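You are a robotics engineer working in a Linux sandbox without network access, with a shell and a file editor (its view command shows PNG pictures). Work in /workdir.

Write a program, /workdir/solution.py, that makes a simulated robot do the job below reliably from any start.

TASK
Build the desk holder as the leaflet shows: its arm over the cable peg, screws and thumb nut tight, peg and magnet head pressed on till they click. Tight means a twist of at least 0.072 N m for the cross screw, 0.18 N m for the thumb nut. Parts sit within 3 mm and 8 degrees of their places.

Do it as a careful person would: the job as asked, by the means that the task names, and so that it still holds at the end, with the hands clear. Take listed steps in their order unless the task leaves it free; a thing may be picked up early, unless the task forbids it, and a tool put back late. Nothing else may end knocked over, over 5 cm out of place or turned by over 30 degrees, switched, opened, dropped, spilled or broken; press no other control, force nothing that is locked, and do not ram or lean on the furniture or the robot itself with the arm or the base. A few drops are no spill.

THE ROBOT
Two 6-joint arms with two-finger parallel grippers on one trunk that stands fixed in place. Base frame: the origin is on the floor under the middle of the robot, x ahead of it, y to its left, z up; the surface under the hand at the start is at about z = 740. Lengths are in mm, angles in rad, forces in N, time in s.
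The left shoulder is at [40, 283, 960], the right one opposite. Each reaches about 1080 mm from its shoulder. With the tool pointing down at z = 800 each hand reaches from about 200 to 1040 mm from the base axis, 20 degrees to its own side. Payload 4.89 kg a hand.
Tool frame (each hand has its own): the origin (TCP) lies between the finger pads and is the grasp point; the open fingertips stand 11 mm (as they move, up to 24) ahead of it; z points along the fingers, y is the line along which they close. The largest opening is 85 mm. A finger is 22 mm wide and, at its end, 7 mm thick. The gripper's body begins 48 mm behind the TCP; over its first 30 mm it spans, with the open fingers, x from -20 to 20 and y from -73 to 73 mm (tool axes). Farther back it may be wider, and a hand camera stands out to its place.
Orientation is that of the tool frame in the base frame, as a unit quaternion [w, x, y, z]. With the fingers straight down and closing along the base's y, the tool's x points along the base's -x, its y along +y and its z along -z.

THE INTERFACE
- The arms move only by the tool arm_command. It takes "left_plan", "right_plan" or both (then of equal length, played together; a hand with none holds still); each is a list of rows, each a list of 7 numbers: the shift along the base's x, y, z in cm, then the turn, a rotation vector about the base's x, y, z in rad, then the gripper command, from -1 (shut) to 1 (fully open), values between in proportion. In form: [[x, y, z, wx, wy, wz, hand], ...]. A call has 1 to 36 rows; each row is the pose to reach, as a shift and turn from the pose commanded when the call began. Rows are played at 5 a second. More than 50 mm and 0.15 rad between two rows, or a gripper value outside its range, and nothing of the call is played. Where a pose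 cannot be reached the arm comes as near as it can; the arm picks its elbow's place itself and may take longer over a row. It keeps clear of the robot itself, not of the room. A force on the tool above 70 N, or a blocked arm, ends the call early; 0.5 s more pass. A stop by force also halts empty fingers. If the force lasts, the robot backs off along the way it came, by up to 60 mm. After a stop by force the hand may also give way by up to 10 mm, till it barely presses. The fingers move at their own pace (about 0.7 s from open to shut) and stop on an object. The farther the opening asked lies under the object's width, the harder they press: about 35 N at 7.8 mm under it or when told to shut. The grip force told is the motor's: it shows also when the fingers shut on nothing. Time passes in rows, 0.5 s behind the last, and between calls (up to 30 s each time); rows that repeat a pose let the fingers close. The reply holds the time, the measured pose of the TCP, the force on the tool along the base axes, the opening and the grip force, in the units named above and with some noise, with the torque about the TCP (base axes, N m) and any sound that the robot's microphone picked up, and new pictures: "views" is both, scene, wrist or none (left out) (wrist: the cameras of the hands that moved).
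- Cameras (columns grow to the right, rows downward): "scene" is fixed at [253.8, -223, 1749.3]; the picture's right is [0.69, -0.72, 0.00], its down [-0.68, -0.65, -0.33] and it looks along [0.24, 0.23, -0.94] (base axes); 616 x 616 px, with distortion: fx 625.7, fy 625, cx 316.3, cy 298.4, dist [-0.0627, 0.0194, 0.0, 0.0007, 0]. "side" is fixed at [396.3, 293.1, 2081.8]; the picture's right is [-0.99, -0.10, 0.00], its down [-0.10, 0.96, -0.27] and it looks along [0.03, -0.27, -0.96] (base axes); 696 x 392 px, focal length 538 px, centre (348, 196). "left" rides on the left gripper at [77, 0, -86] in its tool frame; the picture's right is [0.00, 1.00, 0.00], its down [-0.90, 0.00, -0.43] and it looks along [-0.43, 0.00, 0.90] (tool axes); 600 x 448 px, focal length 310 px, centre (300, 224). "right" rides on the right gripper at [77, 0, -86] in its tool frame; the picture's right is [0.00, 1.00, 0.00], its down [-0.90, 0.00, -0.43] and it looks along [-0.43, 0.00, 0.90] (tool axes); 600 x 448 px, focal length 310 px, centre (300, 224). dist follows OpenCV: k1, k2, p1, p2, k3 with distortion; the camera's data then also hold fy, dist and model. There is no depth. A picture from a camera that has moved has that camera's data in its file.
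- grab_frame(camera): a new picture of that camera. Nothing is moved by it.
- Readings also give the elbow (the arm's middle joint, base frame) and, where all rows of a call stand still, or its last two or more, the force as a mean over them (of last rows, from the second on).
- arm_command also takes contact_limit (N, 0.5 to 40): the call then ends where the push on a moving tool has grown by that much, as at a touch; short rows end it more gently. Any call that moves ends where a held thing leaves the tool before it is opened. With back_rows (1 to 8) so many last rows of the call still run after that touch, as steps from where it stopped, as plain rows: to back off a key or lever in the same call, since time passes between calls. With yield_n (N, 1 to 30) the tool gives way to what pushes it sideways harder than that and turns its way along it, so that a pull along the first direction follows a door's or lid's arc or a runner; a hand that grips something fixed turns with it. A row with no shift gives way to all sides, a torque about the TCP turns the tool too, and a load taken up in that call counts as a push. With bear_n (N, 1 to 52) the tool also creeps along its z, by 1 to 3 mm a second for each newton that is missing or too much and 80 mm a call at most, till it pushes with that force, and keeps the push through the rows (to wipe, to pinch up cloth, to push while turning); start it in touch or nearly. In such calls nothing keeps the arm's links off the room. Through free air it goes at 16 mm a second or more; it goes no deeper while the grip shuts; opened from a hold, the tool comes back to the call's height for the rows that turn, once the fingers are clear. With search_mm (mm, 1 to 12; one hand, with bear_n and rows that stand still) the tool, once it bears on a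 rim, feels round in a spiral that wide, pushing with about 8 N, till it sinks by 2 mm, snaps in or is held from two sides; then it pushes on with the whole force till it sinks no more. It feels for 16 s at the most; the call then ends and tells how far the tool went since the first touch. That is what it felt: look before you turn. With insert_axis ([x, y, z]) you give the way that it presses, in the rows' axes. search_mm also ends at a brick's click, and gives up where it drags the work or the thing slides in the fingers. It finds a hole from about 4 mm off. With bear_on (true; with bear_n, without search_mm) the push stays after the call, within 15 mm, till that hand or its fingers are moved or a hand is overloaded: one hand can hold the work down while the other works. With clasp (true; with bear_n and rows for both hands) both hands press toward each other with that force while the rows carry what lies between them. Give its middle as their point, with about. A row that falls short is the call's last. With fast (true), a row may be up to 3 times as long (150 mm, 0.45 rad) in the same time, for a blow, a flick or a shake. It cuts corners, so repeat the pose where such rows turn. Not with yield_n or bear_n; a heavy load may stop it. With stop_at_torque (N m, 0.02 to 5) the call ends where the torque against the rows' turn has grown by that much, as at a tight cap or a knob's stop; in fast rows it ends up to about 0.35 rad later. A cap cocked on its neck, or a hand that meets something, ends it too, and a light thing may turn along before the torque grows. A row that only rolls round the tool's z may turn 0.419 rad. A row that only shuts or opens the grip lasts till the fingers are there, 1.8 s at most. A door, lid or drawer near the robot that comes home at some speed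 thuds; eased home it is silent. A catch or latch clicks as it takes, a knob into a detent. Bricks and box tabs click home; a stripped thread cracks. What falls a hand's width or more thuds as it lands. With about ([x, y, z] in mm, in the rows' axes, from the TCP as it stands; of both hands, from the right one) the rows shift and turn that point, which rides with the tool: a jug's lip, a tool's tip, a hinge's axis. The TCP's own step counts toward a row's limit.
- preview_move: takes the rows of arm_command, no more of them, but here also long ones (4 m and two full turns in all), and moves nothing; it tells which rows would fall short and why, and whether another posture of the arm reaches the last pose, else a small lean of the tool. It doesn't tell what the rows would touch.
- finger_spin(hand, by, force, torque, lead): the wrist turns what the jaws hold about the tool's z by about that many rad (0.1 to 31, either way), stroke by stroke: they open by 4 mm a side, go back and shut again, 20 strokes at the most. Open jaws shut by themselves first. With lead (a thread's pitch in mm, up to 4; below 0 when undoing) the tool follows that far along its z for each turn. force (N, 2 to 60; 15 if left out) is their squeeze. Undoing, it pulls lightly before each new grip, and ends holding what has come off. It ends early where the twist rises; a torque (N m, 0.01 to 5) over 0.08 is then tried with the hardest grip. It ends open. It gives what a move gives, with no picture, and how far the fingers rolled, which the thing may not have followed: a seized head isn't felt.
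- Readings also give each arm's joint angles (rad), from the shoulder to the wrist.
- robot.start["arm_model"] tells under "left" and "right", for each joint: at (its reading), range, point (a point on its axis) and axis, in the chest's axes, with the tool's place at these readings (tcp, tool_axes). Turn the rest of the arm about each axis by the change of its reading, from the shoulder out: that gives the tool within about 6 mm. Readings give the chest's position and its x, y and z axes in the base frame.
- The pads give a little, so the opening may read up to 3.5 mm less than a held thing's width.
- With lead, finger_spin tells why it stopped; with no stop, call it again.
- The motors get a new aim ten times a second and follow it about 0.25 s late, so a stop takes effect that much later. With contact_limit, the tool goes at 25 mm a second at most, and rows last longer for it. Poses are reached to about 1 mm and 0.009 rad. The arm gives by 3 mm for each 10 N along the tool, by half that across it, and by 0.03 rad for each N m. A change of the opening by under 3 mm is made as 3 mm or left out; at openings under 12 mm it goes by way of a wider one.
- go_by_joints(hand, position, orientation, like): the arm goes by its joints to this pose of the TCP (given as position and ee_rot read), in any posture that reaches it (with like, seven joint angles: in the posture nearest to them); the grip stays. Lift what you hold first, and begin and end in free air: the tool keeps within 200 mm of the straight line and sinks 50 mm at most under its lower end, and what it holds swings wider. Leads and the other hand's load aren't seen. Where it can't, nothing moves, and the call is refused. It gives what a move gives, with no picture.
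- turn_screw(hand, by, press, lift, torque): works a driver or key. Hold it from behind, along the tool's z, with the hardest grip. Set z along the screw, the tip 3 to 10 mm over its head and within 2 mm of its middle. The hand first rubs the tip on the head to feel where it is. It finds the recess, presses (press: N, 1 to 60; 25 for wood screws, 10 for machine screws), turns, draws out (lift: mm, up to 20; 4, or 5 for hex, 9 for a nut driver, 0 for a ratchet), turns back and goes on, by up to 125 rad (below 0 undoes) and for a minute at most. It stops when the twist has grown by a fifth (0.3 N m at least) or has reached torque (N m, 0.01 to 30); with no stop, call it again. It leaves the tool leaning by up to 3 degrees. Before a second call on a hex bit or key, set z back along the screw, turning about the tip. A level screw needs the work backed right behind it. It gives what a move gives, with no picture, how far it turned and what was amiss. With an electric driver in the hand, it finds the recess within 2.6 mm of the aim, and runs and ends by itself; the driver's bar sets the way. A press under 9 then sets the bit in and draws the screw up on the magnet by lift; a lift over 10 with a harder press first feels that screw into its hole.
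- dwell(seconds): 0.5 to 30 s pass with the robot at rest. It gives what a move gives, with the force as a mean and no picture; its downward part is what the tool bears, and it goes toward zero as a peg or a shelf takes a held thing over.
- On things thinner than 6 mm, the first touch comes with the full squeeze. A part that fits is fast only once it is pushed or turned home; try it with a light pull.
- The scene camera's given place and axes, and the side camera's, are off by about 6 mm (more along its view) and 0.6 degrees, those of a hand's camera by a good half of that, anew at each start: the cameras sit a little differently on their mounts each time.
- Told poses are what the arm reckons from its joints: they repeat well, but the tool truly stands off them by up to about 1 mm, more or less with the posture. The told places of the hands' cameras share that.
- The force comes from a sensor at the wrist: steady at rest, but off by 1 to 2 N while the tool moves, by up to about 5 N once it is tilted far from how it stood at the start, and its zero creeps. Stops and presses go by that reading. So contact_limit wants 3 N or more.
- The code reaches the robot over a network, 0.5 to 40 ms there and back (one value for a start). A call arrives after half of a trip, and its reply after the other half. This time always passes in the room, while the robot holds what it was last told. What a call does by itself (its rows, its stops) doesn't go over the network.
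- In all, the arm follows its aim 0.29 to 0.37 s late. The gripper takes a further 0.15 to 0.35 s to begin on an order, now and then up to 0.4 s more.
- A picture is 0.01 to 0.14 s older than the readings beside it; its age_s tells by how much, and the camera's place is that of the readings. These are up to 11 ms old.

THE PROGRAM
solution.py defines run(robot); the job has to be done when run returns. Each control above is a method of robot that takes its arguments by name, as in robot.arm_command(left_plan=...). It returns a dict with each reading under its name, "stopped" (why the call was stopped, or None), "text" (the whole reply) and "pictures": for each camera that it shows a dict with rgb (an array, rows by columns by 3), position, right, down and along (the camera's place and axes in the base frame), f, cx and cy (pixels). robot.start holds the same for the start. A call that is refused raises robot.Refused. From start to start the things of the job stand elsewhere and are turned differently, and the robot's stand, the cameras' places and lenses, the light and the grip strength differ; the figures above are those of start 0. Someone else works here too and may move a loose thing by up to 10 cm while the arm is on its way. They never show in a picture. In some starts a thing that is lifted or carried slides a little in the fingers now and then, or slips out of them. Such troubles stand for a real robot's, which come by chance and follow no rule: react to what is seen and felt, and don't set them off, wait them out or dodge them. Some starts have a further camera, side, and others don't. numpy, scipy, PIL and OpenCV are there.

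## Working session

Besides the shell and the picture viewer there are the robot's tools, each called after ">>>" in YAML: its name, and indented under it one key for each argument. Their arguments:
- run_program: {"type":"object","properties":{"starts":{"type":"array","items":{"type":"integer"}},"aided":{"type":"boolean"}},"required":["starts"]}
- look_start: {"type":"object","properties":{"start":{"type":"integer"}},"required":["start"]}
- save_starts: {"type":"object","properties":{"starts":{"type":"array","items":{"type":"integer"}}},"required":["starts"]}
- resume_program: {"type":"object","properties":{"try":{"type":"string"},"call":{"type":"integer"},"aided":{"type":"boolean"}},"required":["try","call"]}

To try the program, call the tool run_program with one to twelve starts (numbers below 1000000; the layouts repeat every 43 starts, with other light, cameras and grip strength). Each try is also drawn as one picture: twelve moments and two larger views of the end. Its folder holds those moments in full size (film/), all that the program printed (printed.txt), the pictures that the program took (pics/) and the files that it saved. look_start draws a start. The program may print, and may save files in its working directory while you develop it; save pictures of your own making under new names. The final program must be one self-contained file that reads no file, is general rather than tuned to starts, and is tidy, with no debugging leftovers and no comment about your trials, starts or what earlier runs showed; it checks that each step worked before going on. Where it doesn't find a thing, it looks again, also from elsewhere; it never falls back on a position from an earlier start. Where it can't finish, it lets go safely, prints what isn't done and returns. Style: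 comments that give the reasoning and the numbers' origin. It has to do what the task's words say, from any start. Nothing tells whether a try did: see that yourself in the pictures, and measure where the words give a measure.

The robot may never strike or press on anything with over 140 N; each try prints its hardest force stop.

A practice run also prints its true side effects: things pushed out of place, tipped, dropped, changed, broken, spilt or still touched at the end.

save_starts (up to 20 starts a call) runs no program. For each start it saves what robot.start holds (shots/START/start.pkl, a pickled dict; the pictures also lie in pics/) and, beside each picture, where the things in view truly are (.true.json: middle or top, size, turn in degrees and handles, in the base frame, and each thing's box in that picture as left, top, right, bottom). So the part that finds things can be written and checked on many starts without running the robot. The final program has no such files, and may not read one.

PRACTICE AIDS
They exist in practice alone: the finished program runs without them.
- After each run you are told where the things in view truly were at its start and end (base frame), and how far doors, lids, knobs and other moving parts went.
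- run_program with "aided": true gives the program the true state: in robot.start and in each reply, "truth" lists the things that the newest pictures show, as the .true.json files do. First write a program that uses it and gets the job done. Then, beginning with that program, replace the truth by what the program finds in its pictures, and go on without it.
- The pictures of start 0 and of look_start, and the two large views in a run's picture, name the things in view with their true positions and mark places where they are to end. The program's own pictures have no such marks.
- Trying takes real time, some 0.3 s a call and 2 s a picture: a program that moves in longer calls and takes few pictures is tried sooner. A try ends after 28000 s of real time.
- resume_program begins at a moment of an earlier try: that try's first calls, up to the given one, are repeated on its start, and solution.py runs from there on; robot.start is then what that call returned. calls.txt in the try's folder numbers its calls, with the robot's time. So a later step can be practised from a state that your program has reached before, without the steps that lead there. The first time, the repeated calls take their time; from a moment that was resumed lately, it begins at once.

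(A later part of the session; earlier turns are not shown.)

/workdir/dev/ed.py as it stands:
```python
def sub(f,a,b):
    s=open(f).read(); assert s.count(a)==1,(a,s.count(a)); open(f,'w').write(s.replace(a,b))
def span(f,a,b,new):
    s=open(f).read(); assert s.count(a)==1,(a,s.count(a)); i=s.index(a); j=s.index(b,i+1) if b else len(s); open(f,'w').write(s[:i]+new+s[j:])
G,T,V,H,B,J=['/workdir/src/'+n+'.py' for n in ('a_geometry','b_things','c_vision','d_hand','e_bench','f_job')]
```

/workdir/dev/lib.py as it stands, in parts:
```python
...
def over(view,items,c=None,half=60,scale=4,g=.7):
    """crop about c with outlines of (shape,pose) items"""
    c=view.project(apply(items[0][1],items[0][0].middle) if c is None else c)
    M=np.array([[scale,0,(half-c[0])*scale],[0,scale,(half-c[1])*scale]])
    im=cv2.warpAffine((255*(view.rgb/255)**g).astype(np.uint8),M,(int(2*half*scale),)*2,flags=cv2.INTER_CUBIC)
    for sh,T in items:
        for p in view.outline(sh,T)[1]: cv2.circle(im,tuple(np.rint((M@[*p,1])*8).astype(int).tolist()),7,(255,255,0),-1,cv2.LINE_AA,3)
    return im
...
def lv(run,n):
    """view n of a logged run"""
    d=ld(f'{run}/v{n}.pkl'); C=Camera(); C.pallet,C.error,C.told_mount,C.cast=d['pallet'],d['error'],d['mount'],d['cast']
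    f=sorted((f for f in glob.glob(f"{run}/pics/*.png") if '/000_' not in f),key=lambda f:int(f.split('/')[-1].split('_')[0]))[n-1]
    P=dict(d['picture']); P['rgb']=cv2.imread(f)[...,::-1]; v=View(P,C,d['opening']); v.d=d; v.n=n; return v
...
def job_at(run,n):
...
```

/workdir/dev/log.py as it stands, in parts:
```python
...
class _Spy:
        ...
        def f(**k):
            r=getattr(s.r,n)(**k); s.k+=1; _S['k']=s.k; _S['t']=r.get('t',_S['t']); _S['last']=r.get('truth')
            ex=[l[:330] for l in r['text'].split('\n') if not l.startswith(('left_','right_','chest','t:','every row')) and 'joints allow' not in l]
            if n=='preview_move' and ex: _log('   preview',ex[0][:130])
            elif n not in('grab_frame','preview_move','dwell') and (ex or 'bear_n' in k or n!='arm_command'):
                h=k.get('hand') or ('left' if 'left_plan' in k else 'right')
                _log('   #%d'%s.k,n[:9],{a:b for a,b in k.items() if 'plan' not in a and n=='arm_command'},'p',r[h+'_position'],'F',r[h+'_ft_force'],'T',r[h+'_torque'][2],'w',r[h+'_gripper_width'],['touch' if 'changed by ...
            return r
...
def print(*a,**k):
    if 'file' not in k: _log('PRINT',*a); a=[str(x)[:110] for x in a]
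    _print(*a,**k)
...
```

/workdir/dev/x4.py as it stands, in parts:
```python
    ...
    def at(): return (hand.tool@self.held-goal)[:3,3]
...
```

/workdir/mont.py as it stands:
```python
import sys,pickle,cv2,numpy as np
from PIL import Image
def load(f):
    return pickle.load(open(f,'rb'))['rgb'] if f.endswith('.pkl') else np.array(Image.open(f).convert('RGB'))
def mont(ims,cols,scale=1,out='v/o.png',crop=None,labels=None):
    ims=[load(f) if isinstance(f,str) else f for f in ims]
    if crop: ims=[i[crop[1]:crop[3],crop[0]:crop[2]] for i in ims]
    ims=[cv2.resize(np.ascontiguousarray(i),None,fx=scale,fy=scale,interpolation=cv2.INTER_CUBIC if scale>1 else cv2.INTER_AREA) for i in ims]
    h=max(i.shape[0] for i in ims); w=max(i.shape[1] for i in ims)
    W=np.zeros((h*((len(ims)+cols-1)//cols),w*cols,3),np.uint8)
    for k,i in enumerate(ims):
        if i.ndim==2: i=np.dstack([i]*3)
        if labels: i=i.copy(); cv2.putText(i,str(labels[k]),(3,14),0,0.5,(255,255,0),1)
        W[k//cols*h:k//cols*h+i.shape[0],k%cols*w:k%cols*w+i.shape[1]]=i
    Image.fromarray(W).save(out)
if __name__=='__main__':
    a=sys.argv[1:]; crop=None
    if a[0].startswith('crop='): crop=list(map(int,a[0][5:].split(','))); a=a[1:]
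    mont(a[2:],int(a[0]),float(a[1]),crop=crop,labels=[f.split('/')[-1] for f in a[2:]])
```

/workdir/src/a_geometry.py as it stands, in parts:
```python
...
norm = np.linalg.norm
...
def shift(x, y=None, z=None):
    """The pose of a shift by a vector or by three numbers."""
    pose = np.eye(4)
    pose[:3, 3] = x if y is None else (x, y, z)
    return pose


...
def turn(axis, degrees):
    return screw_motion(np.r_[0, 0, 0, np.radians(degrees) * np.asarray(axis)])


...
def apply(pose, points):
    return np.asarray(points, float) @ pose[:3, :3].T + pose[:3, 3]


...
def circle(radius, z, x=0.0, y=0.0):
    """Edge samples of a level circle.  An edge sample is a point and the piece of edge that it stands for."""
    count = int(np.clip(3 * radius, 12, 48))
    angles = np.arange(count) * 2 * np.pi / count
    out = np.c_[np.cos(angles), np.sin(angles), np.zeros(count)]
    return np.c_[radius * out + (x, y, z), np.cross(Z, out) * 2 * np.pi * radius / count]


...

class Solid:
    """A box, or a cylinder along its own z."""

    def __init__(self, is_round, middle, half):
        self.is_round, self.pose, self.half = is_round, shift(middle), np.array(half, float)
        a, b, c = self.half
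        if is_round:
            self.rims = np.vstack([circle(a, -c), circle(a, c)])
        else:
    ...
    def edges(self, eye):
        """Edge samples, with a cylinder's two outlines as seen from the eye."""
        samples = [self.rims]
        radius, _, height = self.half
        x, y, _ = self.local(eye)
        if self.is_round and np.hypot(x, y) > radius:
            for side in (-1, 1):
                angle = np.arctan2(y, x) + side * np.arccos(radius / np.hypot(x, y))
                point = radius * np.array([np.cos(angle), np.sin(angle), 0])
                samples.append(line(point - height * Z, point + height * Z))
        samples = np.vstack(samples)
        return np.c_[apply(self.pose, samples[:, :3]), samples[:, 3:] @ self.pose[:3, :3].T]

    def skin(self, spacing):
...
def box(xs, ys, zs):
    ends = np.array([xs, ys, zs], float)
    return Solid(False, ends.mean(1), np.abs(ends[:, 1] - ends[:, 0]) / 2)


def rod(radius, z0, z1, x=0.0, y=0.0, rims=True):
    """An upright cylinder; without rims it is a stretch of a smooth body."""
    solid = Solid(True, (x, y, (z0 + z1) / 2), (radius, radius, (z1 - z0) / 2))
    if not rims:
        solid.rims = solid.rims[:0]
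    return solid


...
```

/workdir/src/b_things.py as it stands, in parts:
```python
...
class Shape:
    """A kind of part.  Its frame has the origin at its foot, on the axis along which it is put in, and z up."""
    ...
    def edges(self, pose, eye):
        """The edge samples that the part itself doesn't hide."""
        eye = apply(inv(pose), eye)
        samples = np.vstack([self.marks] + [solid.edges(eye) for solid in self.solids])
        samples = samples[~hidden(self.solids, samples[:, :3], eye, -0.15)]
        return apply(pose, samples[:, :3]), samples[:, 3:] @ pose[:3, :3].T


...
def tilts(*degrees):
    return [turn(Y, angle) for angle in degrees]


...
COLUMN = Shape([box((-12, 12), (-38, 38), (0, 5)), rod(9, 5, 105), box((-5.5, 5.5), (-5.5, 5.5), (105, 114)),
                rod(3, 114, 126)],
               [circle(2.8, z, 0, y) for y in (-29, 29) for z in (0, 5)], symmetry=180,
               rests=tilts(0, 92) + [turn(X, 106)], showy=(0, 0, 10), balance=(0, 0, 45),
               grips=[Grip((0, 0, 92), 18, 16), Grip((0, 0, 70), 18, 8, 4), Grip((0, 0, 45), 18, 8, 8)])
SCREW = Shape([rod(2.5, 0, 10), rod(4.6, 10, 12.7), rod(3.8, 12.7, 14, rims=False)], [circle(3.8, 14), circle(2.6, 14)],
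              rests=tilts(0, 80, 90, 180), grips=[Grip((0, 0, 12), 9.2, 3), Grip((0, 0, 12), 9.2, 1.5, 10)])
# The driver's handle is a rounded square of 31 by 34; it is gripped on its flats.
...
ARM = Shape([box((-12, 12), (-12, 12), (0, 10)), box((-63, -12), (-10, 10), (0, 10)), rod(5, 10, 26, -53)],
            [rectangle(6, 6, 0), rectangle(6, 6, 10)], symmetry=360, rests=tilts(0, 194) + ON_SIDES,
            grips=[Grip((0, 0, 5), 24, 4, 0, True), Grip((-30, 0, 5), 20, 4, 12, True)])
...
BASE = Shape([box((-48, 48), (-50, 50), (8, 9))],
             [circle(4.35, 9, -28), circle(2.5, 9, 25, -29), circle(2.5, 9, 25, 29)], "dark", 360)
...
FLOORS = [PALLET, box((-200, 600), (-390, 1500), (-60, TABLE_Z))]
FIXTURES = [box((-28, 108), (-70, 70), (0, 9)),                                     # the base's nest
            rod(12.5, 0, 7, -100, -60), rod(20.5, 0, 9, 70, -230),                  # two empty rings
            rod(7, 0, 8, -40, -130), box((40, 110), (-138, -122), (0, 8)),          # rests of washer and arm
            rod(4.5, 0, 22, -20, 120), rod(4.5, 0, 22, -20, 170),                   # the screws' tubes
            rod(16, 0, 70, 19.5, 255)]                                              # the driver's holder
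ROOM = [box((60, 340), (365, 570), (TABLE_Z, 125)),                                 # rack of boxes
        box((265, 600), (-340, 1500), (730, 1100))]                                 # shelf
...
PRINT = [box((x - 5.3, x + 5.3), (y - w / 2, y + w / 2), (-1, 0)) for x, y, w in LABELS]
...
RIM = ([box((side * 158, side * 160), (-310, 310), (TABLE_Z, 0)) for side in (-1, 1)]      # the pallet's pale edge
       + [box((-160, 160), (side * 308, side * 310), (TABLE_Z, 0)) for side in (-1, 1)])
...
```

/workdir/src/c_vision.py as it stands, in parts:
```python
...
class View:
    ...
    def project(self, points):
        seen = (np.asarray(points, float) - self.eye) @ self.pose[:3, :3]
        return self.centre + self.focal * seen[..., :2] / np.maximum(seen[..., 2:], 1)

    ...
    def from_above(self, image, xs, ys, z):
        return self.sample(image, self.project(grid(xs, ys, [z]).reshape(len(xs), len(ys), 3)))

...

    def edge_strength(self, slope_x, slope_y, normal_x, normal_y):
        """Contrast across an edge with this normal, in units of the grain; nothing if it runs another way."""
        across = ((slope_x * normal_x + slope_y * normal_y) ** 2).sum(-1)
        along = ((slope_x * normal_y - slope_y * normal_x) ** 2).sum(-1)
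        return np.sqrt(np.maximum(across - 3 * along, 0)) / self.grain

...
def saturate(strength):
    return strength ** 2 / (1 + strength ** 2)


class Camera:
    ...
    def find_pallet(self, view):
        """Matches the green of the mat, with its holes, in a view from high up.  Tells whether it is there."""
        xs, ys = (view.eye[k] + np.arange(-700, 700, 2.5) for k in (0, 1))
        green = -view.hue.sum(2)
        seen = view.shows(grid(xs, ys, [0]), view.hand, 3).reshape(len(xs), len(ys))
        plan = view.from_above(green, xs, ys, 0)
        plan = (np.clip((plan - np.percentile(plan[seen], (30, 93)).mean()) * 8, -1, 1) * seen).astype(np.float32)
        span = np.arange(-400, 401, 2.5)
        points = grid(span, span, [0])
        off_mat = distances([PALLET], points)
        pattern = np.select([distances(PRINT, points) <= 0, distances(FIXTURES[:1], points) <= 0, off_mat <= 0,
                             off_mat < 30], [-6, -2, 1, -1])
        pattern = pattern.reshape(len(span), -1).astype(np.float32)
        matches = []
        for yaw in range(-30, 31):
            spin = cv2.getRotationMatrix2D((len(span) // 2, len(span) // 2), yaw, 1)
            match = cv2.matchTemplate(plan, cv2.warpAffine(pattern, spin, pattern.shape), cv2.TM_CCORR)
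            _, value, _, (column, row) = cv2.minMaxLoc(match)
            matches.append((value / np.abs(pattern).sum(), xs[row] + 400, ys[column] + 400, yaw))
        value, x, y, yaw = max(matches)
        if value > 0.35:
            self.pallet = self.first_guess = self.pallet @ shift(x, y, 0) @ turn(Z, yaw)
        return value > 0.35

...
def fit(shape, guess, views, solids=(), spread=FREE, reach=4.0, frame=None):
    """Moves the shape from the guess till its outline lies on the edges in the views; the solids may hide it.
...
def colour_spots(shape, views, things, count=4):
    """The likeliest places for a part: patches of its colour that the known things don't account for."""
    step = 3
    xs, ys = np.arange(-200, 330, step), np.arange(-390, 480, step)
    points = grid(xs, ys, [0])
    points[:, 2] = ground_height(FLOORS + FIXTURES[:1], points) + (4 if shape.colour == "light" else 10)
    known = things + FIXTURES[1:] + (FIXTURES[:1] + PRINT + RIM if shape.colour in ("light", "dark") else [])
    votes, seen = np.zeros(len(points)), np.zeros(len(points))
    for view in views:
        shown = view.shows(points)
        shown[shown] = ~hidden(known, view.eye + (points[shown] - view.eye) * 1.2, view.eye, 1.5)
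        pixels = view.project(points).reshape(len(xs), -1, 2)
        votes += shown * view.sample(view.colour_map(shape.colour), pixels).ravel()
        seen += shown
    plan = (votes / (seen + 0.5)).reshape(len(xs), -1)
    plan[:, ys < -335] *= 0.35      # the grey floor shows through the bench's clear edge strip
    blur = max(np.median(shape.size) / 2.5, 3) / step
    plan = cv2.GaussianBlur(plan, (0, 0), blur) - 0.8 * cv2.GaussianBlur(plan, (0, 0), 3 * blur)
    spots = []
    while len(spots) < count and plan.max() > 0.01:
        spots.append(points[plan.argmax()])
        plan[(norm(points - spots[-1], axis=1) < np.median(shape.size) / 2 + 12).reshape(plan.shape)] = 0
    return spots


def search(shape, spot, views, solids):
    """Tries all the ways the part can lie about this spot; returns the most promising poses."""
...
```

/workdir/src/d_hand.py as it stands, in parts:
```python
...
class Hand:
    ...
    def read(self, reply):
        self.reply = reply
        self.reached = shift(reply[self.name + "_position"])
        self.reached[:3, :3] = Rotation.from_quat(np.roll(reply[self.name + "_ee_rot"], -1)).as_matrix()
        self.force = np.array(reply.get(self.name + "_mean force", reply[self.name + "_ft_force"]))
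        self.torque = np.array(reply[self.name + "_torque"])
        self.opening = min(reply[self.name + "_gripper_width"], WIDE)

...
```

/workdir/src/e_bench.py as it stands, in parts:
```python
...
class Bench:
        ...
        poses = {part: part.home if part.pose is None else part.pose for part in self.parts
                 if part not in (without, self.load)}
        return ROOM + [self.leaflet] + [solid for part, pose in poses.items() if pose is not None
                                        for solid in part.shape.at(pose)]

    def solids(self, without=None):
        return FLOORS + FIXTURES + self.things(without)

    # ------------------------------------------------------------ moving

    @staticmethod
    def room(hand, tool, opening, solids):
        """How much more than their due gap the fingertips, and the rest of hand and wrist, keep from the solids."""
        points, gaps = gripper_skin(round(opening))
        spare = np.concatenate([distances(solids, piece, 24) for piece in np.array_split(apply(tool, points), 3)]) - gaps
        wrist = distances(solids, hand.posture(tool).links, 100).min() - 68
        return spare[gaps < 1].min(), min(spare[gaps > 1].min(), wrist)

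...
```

View /workdir/v/o.png

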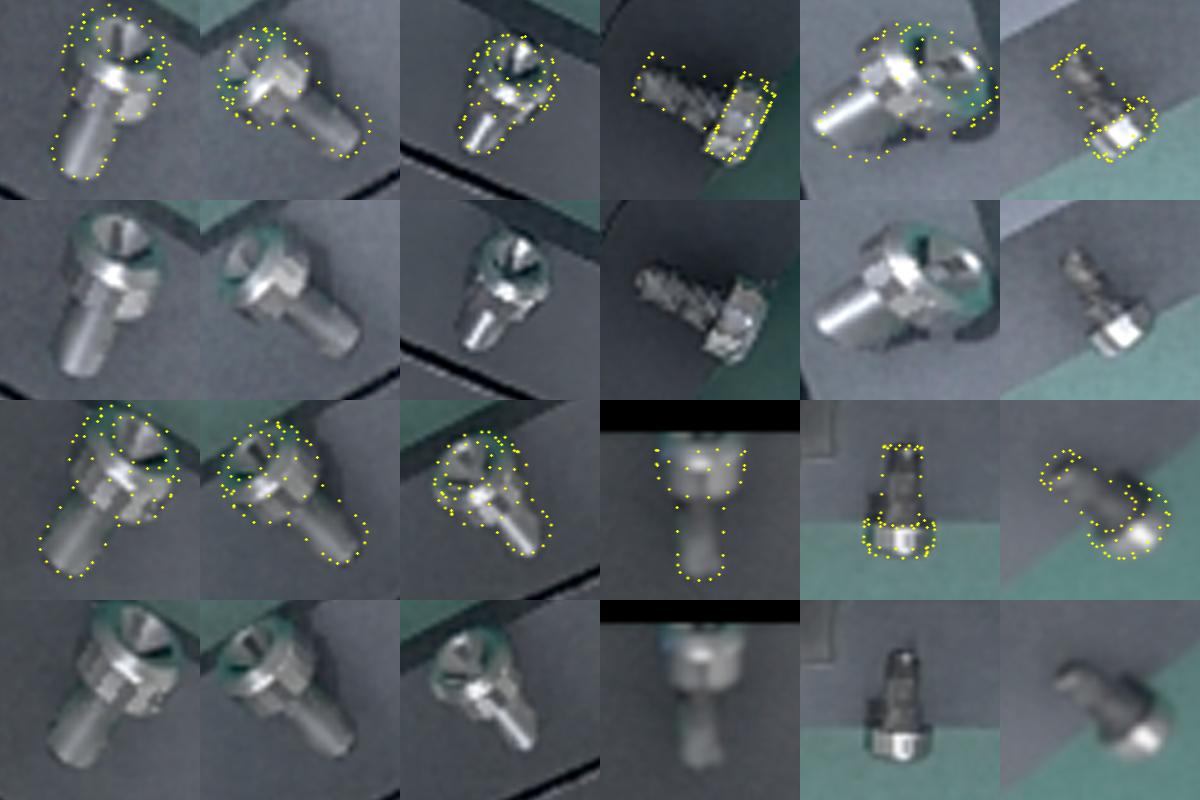

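```bash
cd /workdir && cat > /tmp/a.py <<'E'
exec(open('/workdir/dev/lib.py').read())
import re
C=[]
for r,ns,c,y in (('runs/019_start14',(50,52,68,66,75,49),(42.5,63,10.5),100),('runs/019_start15',(36,38,79,64,35,65),(41.7,64.8,10.3),81)):
    C.append((0,[lv(r,n) for n in ns],shift(c)@turn(Z,y)@turn(Y,74)@shift(0,0,-7),[],(1,1,1,.1,.1,.1)))
for s in (3,4,7,16):
    r=f'runs/020_start{s}'; t=open(r+'/log.txt').read()
    n=int(re.search(r'inspect \[screw\].* v(\d+)',t)[1]); vs=[lv(r,n-1),lv(r,n)]; C.append((1,vs,shift(-20,120,12),FIXTURES,(.3,.3,0,0,0,0)))
    n=int(re.search(r'measure \[screw\].* v(\d+)',t)[1]); vs=[lv(r,n-1),lv(r,n)]; C.append((2,vs,shift(65,29,8),FIXTURES+COLUMN.at(shift(65,0,9)),(.5,.5,0,0,0,0)))
def mk(p,v=(1,1,1,1)):
    rs,zb,rh,zt,rt,rr,z0,z1=p
    h=rod(rh,zb,zt,rims=False)
    return Shape([rod(rs,z0,zb,rims=False),h,rod(rt,zt,z1,rims=False)],[c for c,u in zip((circle(rh,zb),circle(rh,zt),circle(rt,z1),circle(rr,z1)),v) if u]+[circle(rs,z0)])
def ev(p,v=(1,1,1,1)):
    S=mk(p,v); s=np.array([(k,fit(S,g,vs,so,sp,2).share) for k,vs,g,so,sp in C]); return np.array([s[s[:,0]==k,1].mean() for k in range(3)])
p=np.array([2.5,10,4.6,12.7,3.8,2.6,0,14]); b=ev(p); print(b)
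for it in range(2):
  for i in range(8):
    for d in (-.25,.25):
        while True:
            q=p.copy(); q[i]+=d; e=ev(q)
            if e.sum()>b.sum()+.002 and q[3]<q[7]-.5 and q[4]<q[2]-.4 and q[1]<10.6: p,b=q,e
            else: break
  print(p,b)
for v in ((0,1,1,1),(1,0,1,1),(1,1,0,1),(1,1,1,0)): print(v,ev(p,v))
E
time python3 /tmp/a.py
```

```text
[0.43 0.56 0.57]
[ 1.5   9.75  4.35 13.45  3.8   2.85  0.   14.  ] [0.49 0.61 0.59]
[ 1.5   9.5   4.35 13.45  3.8   2.85  0.   14.  ] [0.5  0.62 0.59]
(0, 1, 1, 1) [0.47 0.65 0.58]
(1, 0, 1, 1) [0.53 0.59 0.6 ]
(1, 1, 0, 1) [0.5  0.57 0.6 ]
(1, 1, 1, 0) [0.5  0.63 0.58]
real	0m8.952s
user	0m8.907s
sys	0m0.204s
```

```bash
cd /workdir && cat > /tmp/e.py <<'E'
exec(open('/workdir/dev/ed.py').read())
sub(V,'''    def edge_strength(self''','''    def without(self, solids, marks):
        """A copy in which the edges of known things are blanked, so that a stray part stands out."""
        known = np.zeros(self.light.shape, np.uint8)
        for samples, busy in [(marks, False)] + [(s.edges(self.eye), s.is_round or s in PRINT) for s in solids]:
            ends = np.int32(np.rint(self.project(samples[:, None, :3] + samples[:, None, 3:] * [[-0.5], [0.5]])))
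            cv2.polylines(known, ends, False, 1)
            if busy and len(ends):      # print and the gleam on round things have edges all over
                cv2.fillConvexPoly(known, cv2.convexHull(ends.reshape(-1, 2)), 1)
        plain = 1 - cv2.dilate(known, np.ones((5, 5)))[..., None]
        rest = copy.copy(self)
        rest.slope_x, rest.slope_y, rest._edge_maps = self.slope_x * plain, self.slope_y * plain, None
        return rest

    def edge_strength(self''')
sub(B,'''    # ------------------------------------------------------------ moving
''','''    def blanked(self, views, part):
        """The views without the edges of all that is known apart from this part."""
        marks = [moved_samples(other.pose, other.shape.marks) for other in [self.base] + self.parts
                 if other is not part and other.pose is not None]
        solids = self.solids(part) + BASE.at(self.base.pose) + PRINT + RIM
        return [view.without(solids, np.vstack(marks)) for view in views]

    # ------------------------------------------------------------ moving
''')
sub(G,'''class Solid:''','''def moved_samples(pose, samples):
    return np.c_[apply(pose, samples[:, :3]), samples[:, 3:] @ pose[:3, :3].T]


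class Solid:''')
sub(G,'''        samples = np.vstack(samples)
        return np.c_[apply(self.pose, samples[:, :3]), samples[:, 3:] @ self.pose[:3, :3].T]
''','''        return moved_samples(self.pose, np.vstack(samples))
''')
sub(T,'''FIXTURES = [box((-28, 108), (-70, 70), (0, 9)),                                     # the base's nest
            rod(12.5''','''NEST = [box((-28, 108), (-70, 70), (0, 7.2)), box((-8.5, 88.5), (-50.5, 50.5), (7, 9)),     # with the base in it
        box((50, 80), (-41, 41), (9, 12))]                                                  # and the pocket's rim
RESTS = [rod(12.5''')
sub(T,'''ROOM = [box(''','''FIXTURES = NEST + RESTS
ROOM = [box(''')
s=open(V).read().replace("FIXTURES[:1]","NEST").replace("FIXTURES[1:]","RESTS"); open(V,'w').write(s)
sub(T,"[rod(2.5, 0, 10), rod(4.6, 10, 12.7), rod(3.8, 12.7, 14, rims=False)], [circle(3.8, 14), circle(2.6, 14)]","[rod(2.2, 0, 9.7), rod(4.45, 9.7, 13.2), rod(3.8, 13.2, 14, rims=False)], [circle(3.8, 14), circle(2.8, 14)]")
sub(T,"tilts(0, 80, 90, 180)","tilts(0, 75, 180)")
E
python3 /tmp/e.py; cat > /tmp/a.py <<'E'
exec(open('/workdir/dev/lib.py').read())
r='runs/020_start3'
vs=[lv(r,n) for n in (14,15)]
for hx in (14,14.5,15,15.5,16):
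    print(hx,[round(fit(Shape([box((-hx,hx),(-hx-26,hx+26),(z-.1,z))]),shift(65,0,0),vs,(),(.3,.3,0,0,0,.003),2).share,2) for z in (9,11,12,13)])
ims=[]
for r,n in (('runs/019_start14',49),('runs/019_start14',74),('runs/019_start15',77),('runs/019_start14',37),('runs/019_start14',40),('runs/019_start14',39)):
    j,v=job_at(r,n); j.screws[0].pose=None
    b=j.blanked([v],j.screws[0])[0]
    e=saturate(norm(np.dstack([b.slope_x,b.slope_y]),axis=2)/v.grain/2)
    im=(v.rgb*.7); im[...,0]+=255*e; im[...,1]+=255*e; ims.append(im.clip(0,255).astype(np.uint8))
cv2.imwrite('v/o.png',np.vstack([np.hstack(ims[i:i+2]) for i in range(0,6,2)])[...,::-1])
E
python3 /tmp/a.py | sed 's/np.float64//g'
```

```text
14 [(0.7), (0.85), (0.79), (0.71)]
14.5 [(0.7), (0.62), (0.58), (0.54)]
15 [(0.79), (0.84), (0.57), (0.5)]
15.5 [(0.72), (0.62), (0.53), (0.51)]
16 [(0.46), (0.51), (0.47), (0.49)]
```

View /workdir/v/o.png

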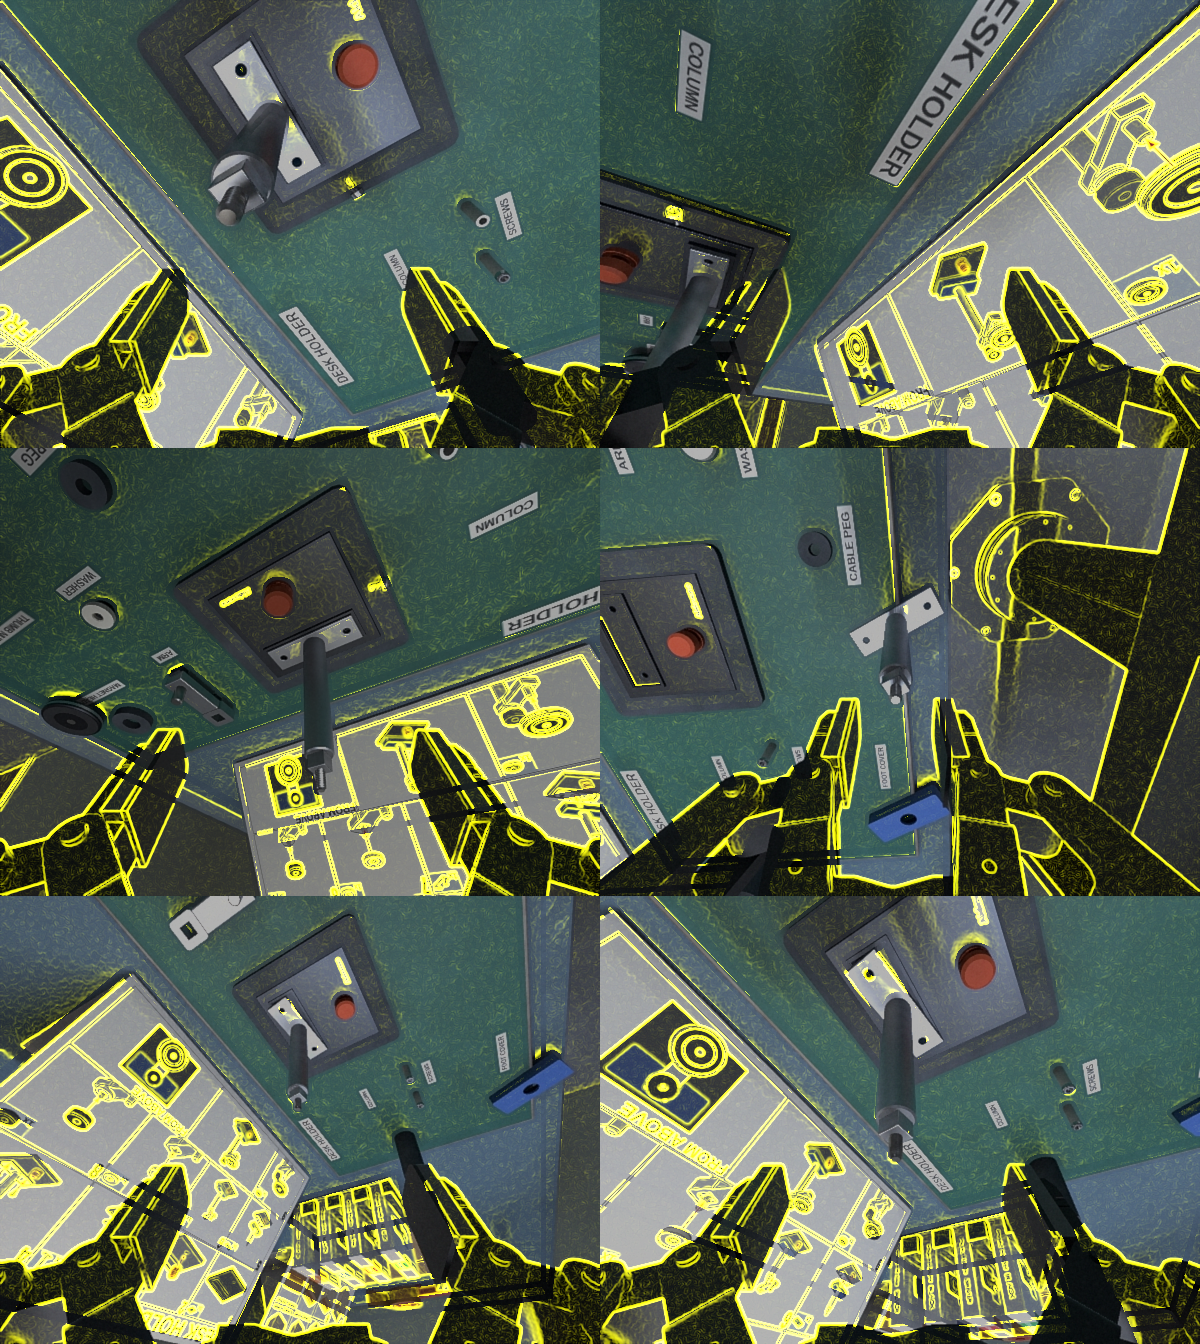

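```bash
cd /workdir && cat > /tmp/a.py <<'E'
exec(open('/workdir/dev/lib.py').read())
def ext(v,xs,ys,z,name):
    g=v.from_above(v.rgb[...,0],xs,ys,z); m=g>(np.percentile(g,20)+g.max())/2
    i,j=np.where(m); print(name,xs[i.min()],xs[i.max()],ys[j.min()],ys[j.max()])
A=np.arange
for r,n in (('runs/019_start15',77),('runs/019_start14',40),('runs/020_start3',20)):
    ext(lv(r,n),A(-7,4,.25),A(-48,-12,.25),9,'base')
for n in (49,40): ext(lv('runs/019_start14',n),A(120,155,.25),A(130,270,.25),0,'title')
import re
r='runs/020_start3'; n=int(re.search(r'inspect \[arm\].* v(\d+)',open(r+'/log.txt').read())[1])
ims=[]
vs=[lv(r,k) for k in (n-1,n)]; f=fit(ARM,shift(100.5,-130,8),vs,(),(2,2,0,0,0,.05))
ims=[over(v,[(ARM,f.pose)],half=90,scale=3) for v in vs]
cv2.imwrite('v/o.png',np.hstack(ims)[...,::-1])
E
python3 /tmp/a.py
```

```text
base -1.75 2.5 -43.0 -17.5
base -2.25 2.25 -43.25 -16.75
base -2.75 1.5 -42.0 -16.75
title 130.5 148.75 140.5 255.5
title 129.75 148.5 140.75 255.75
```

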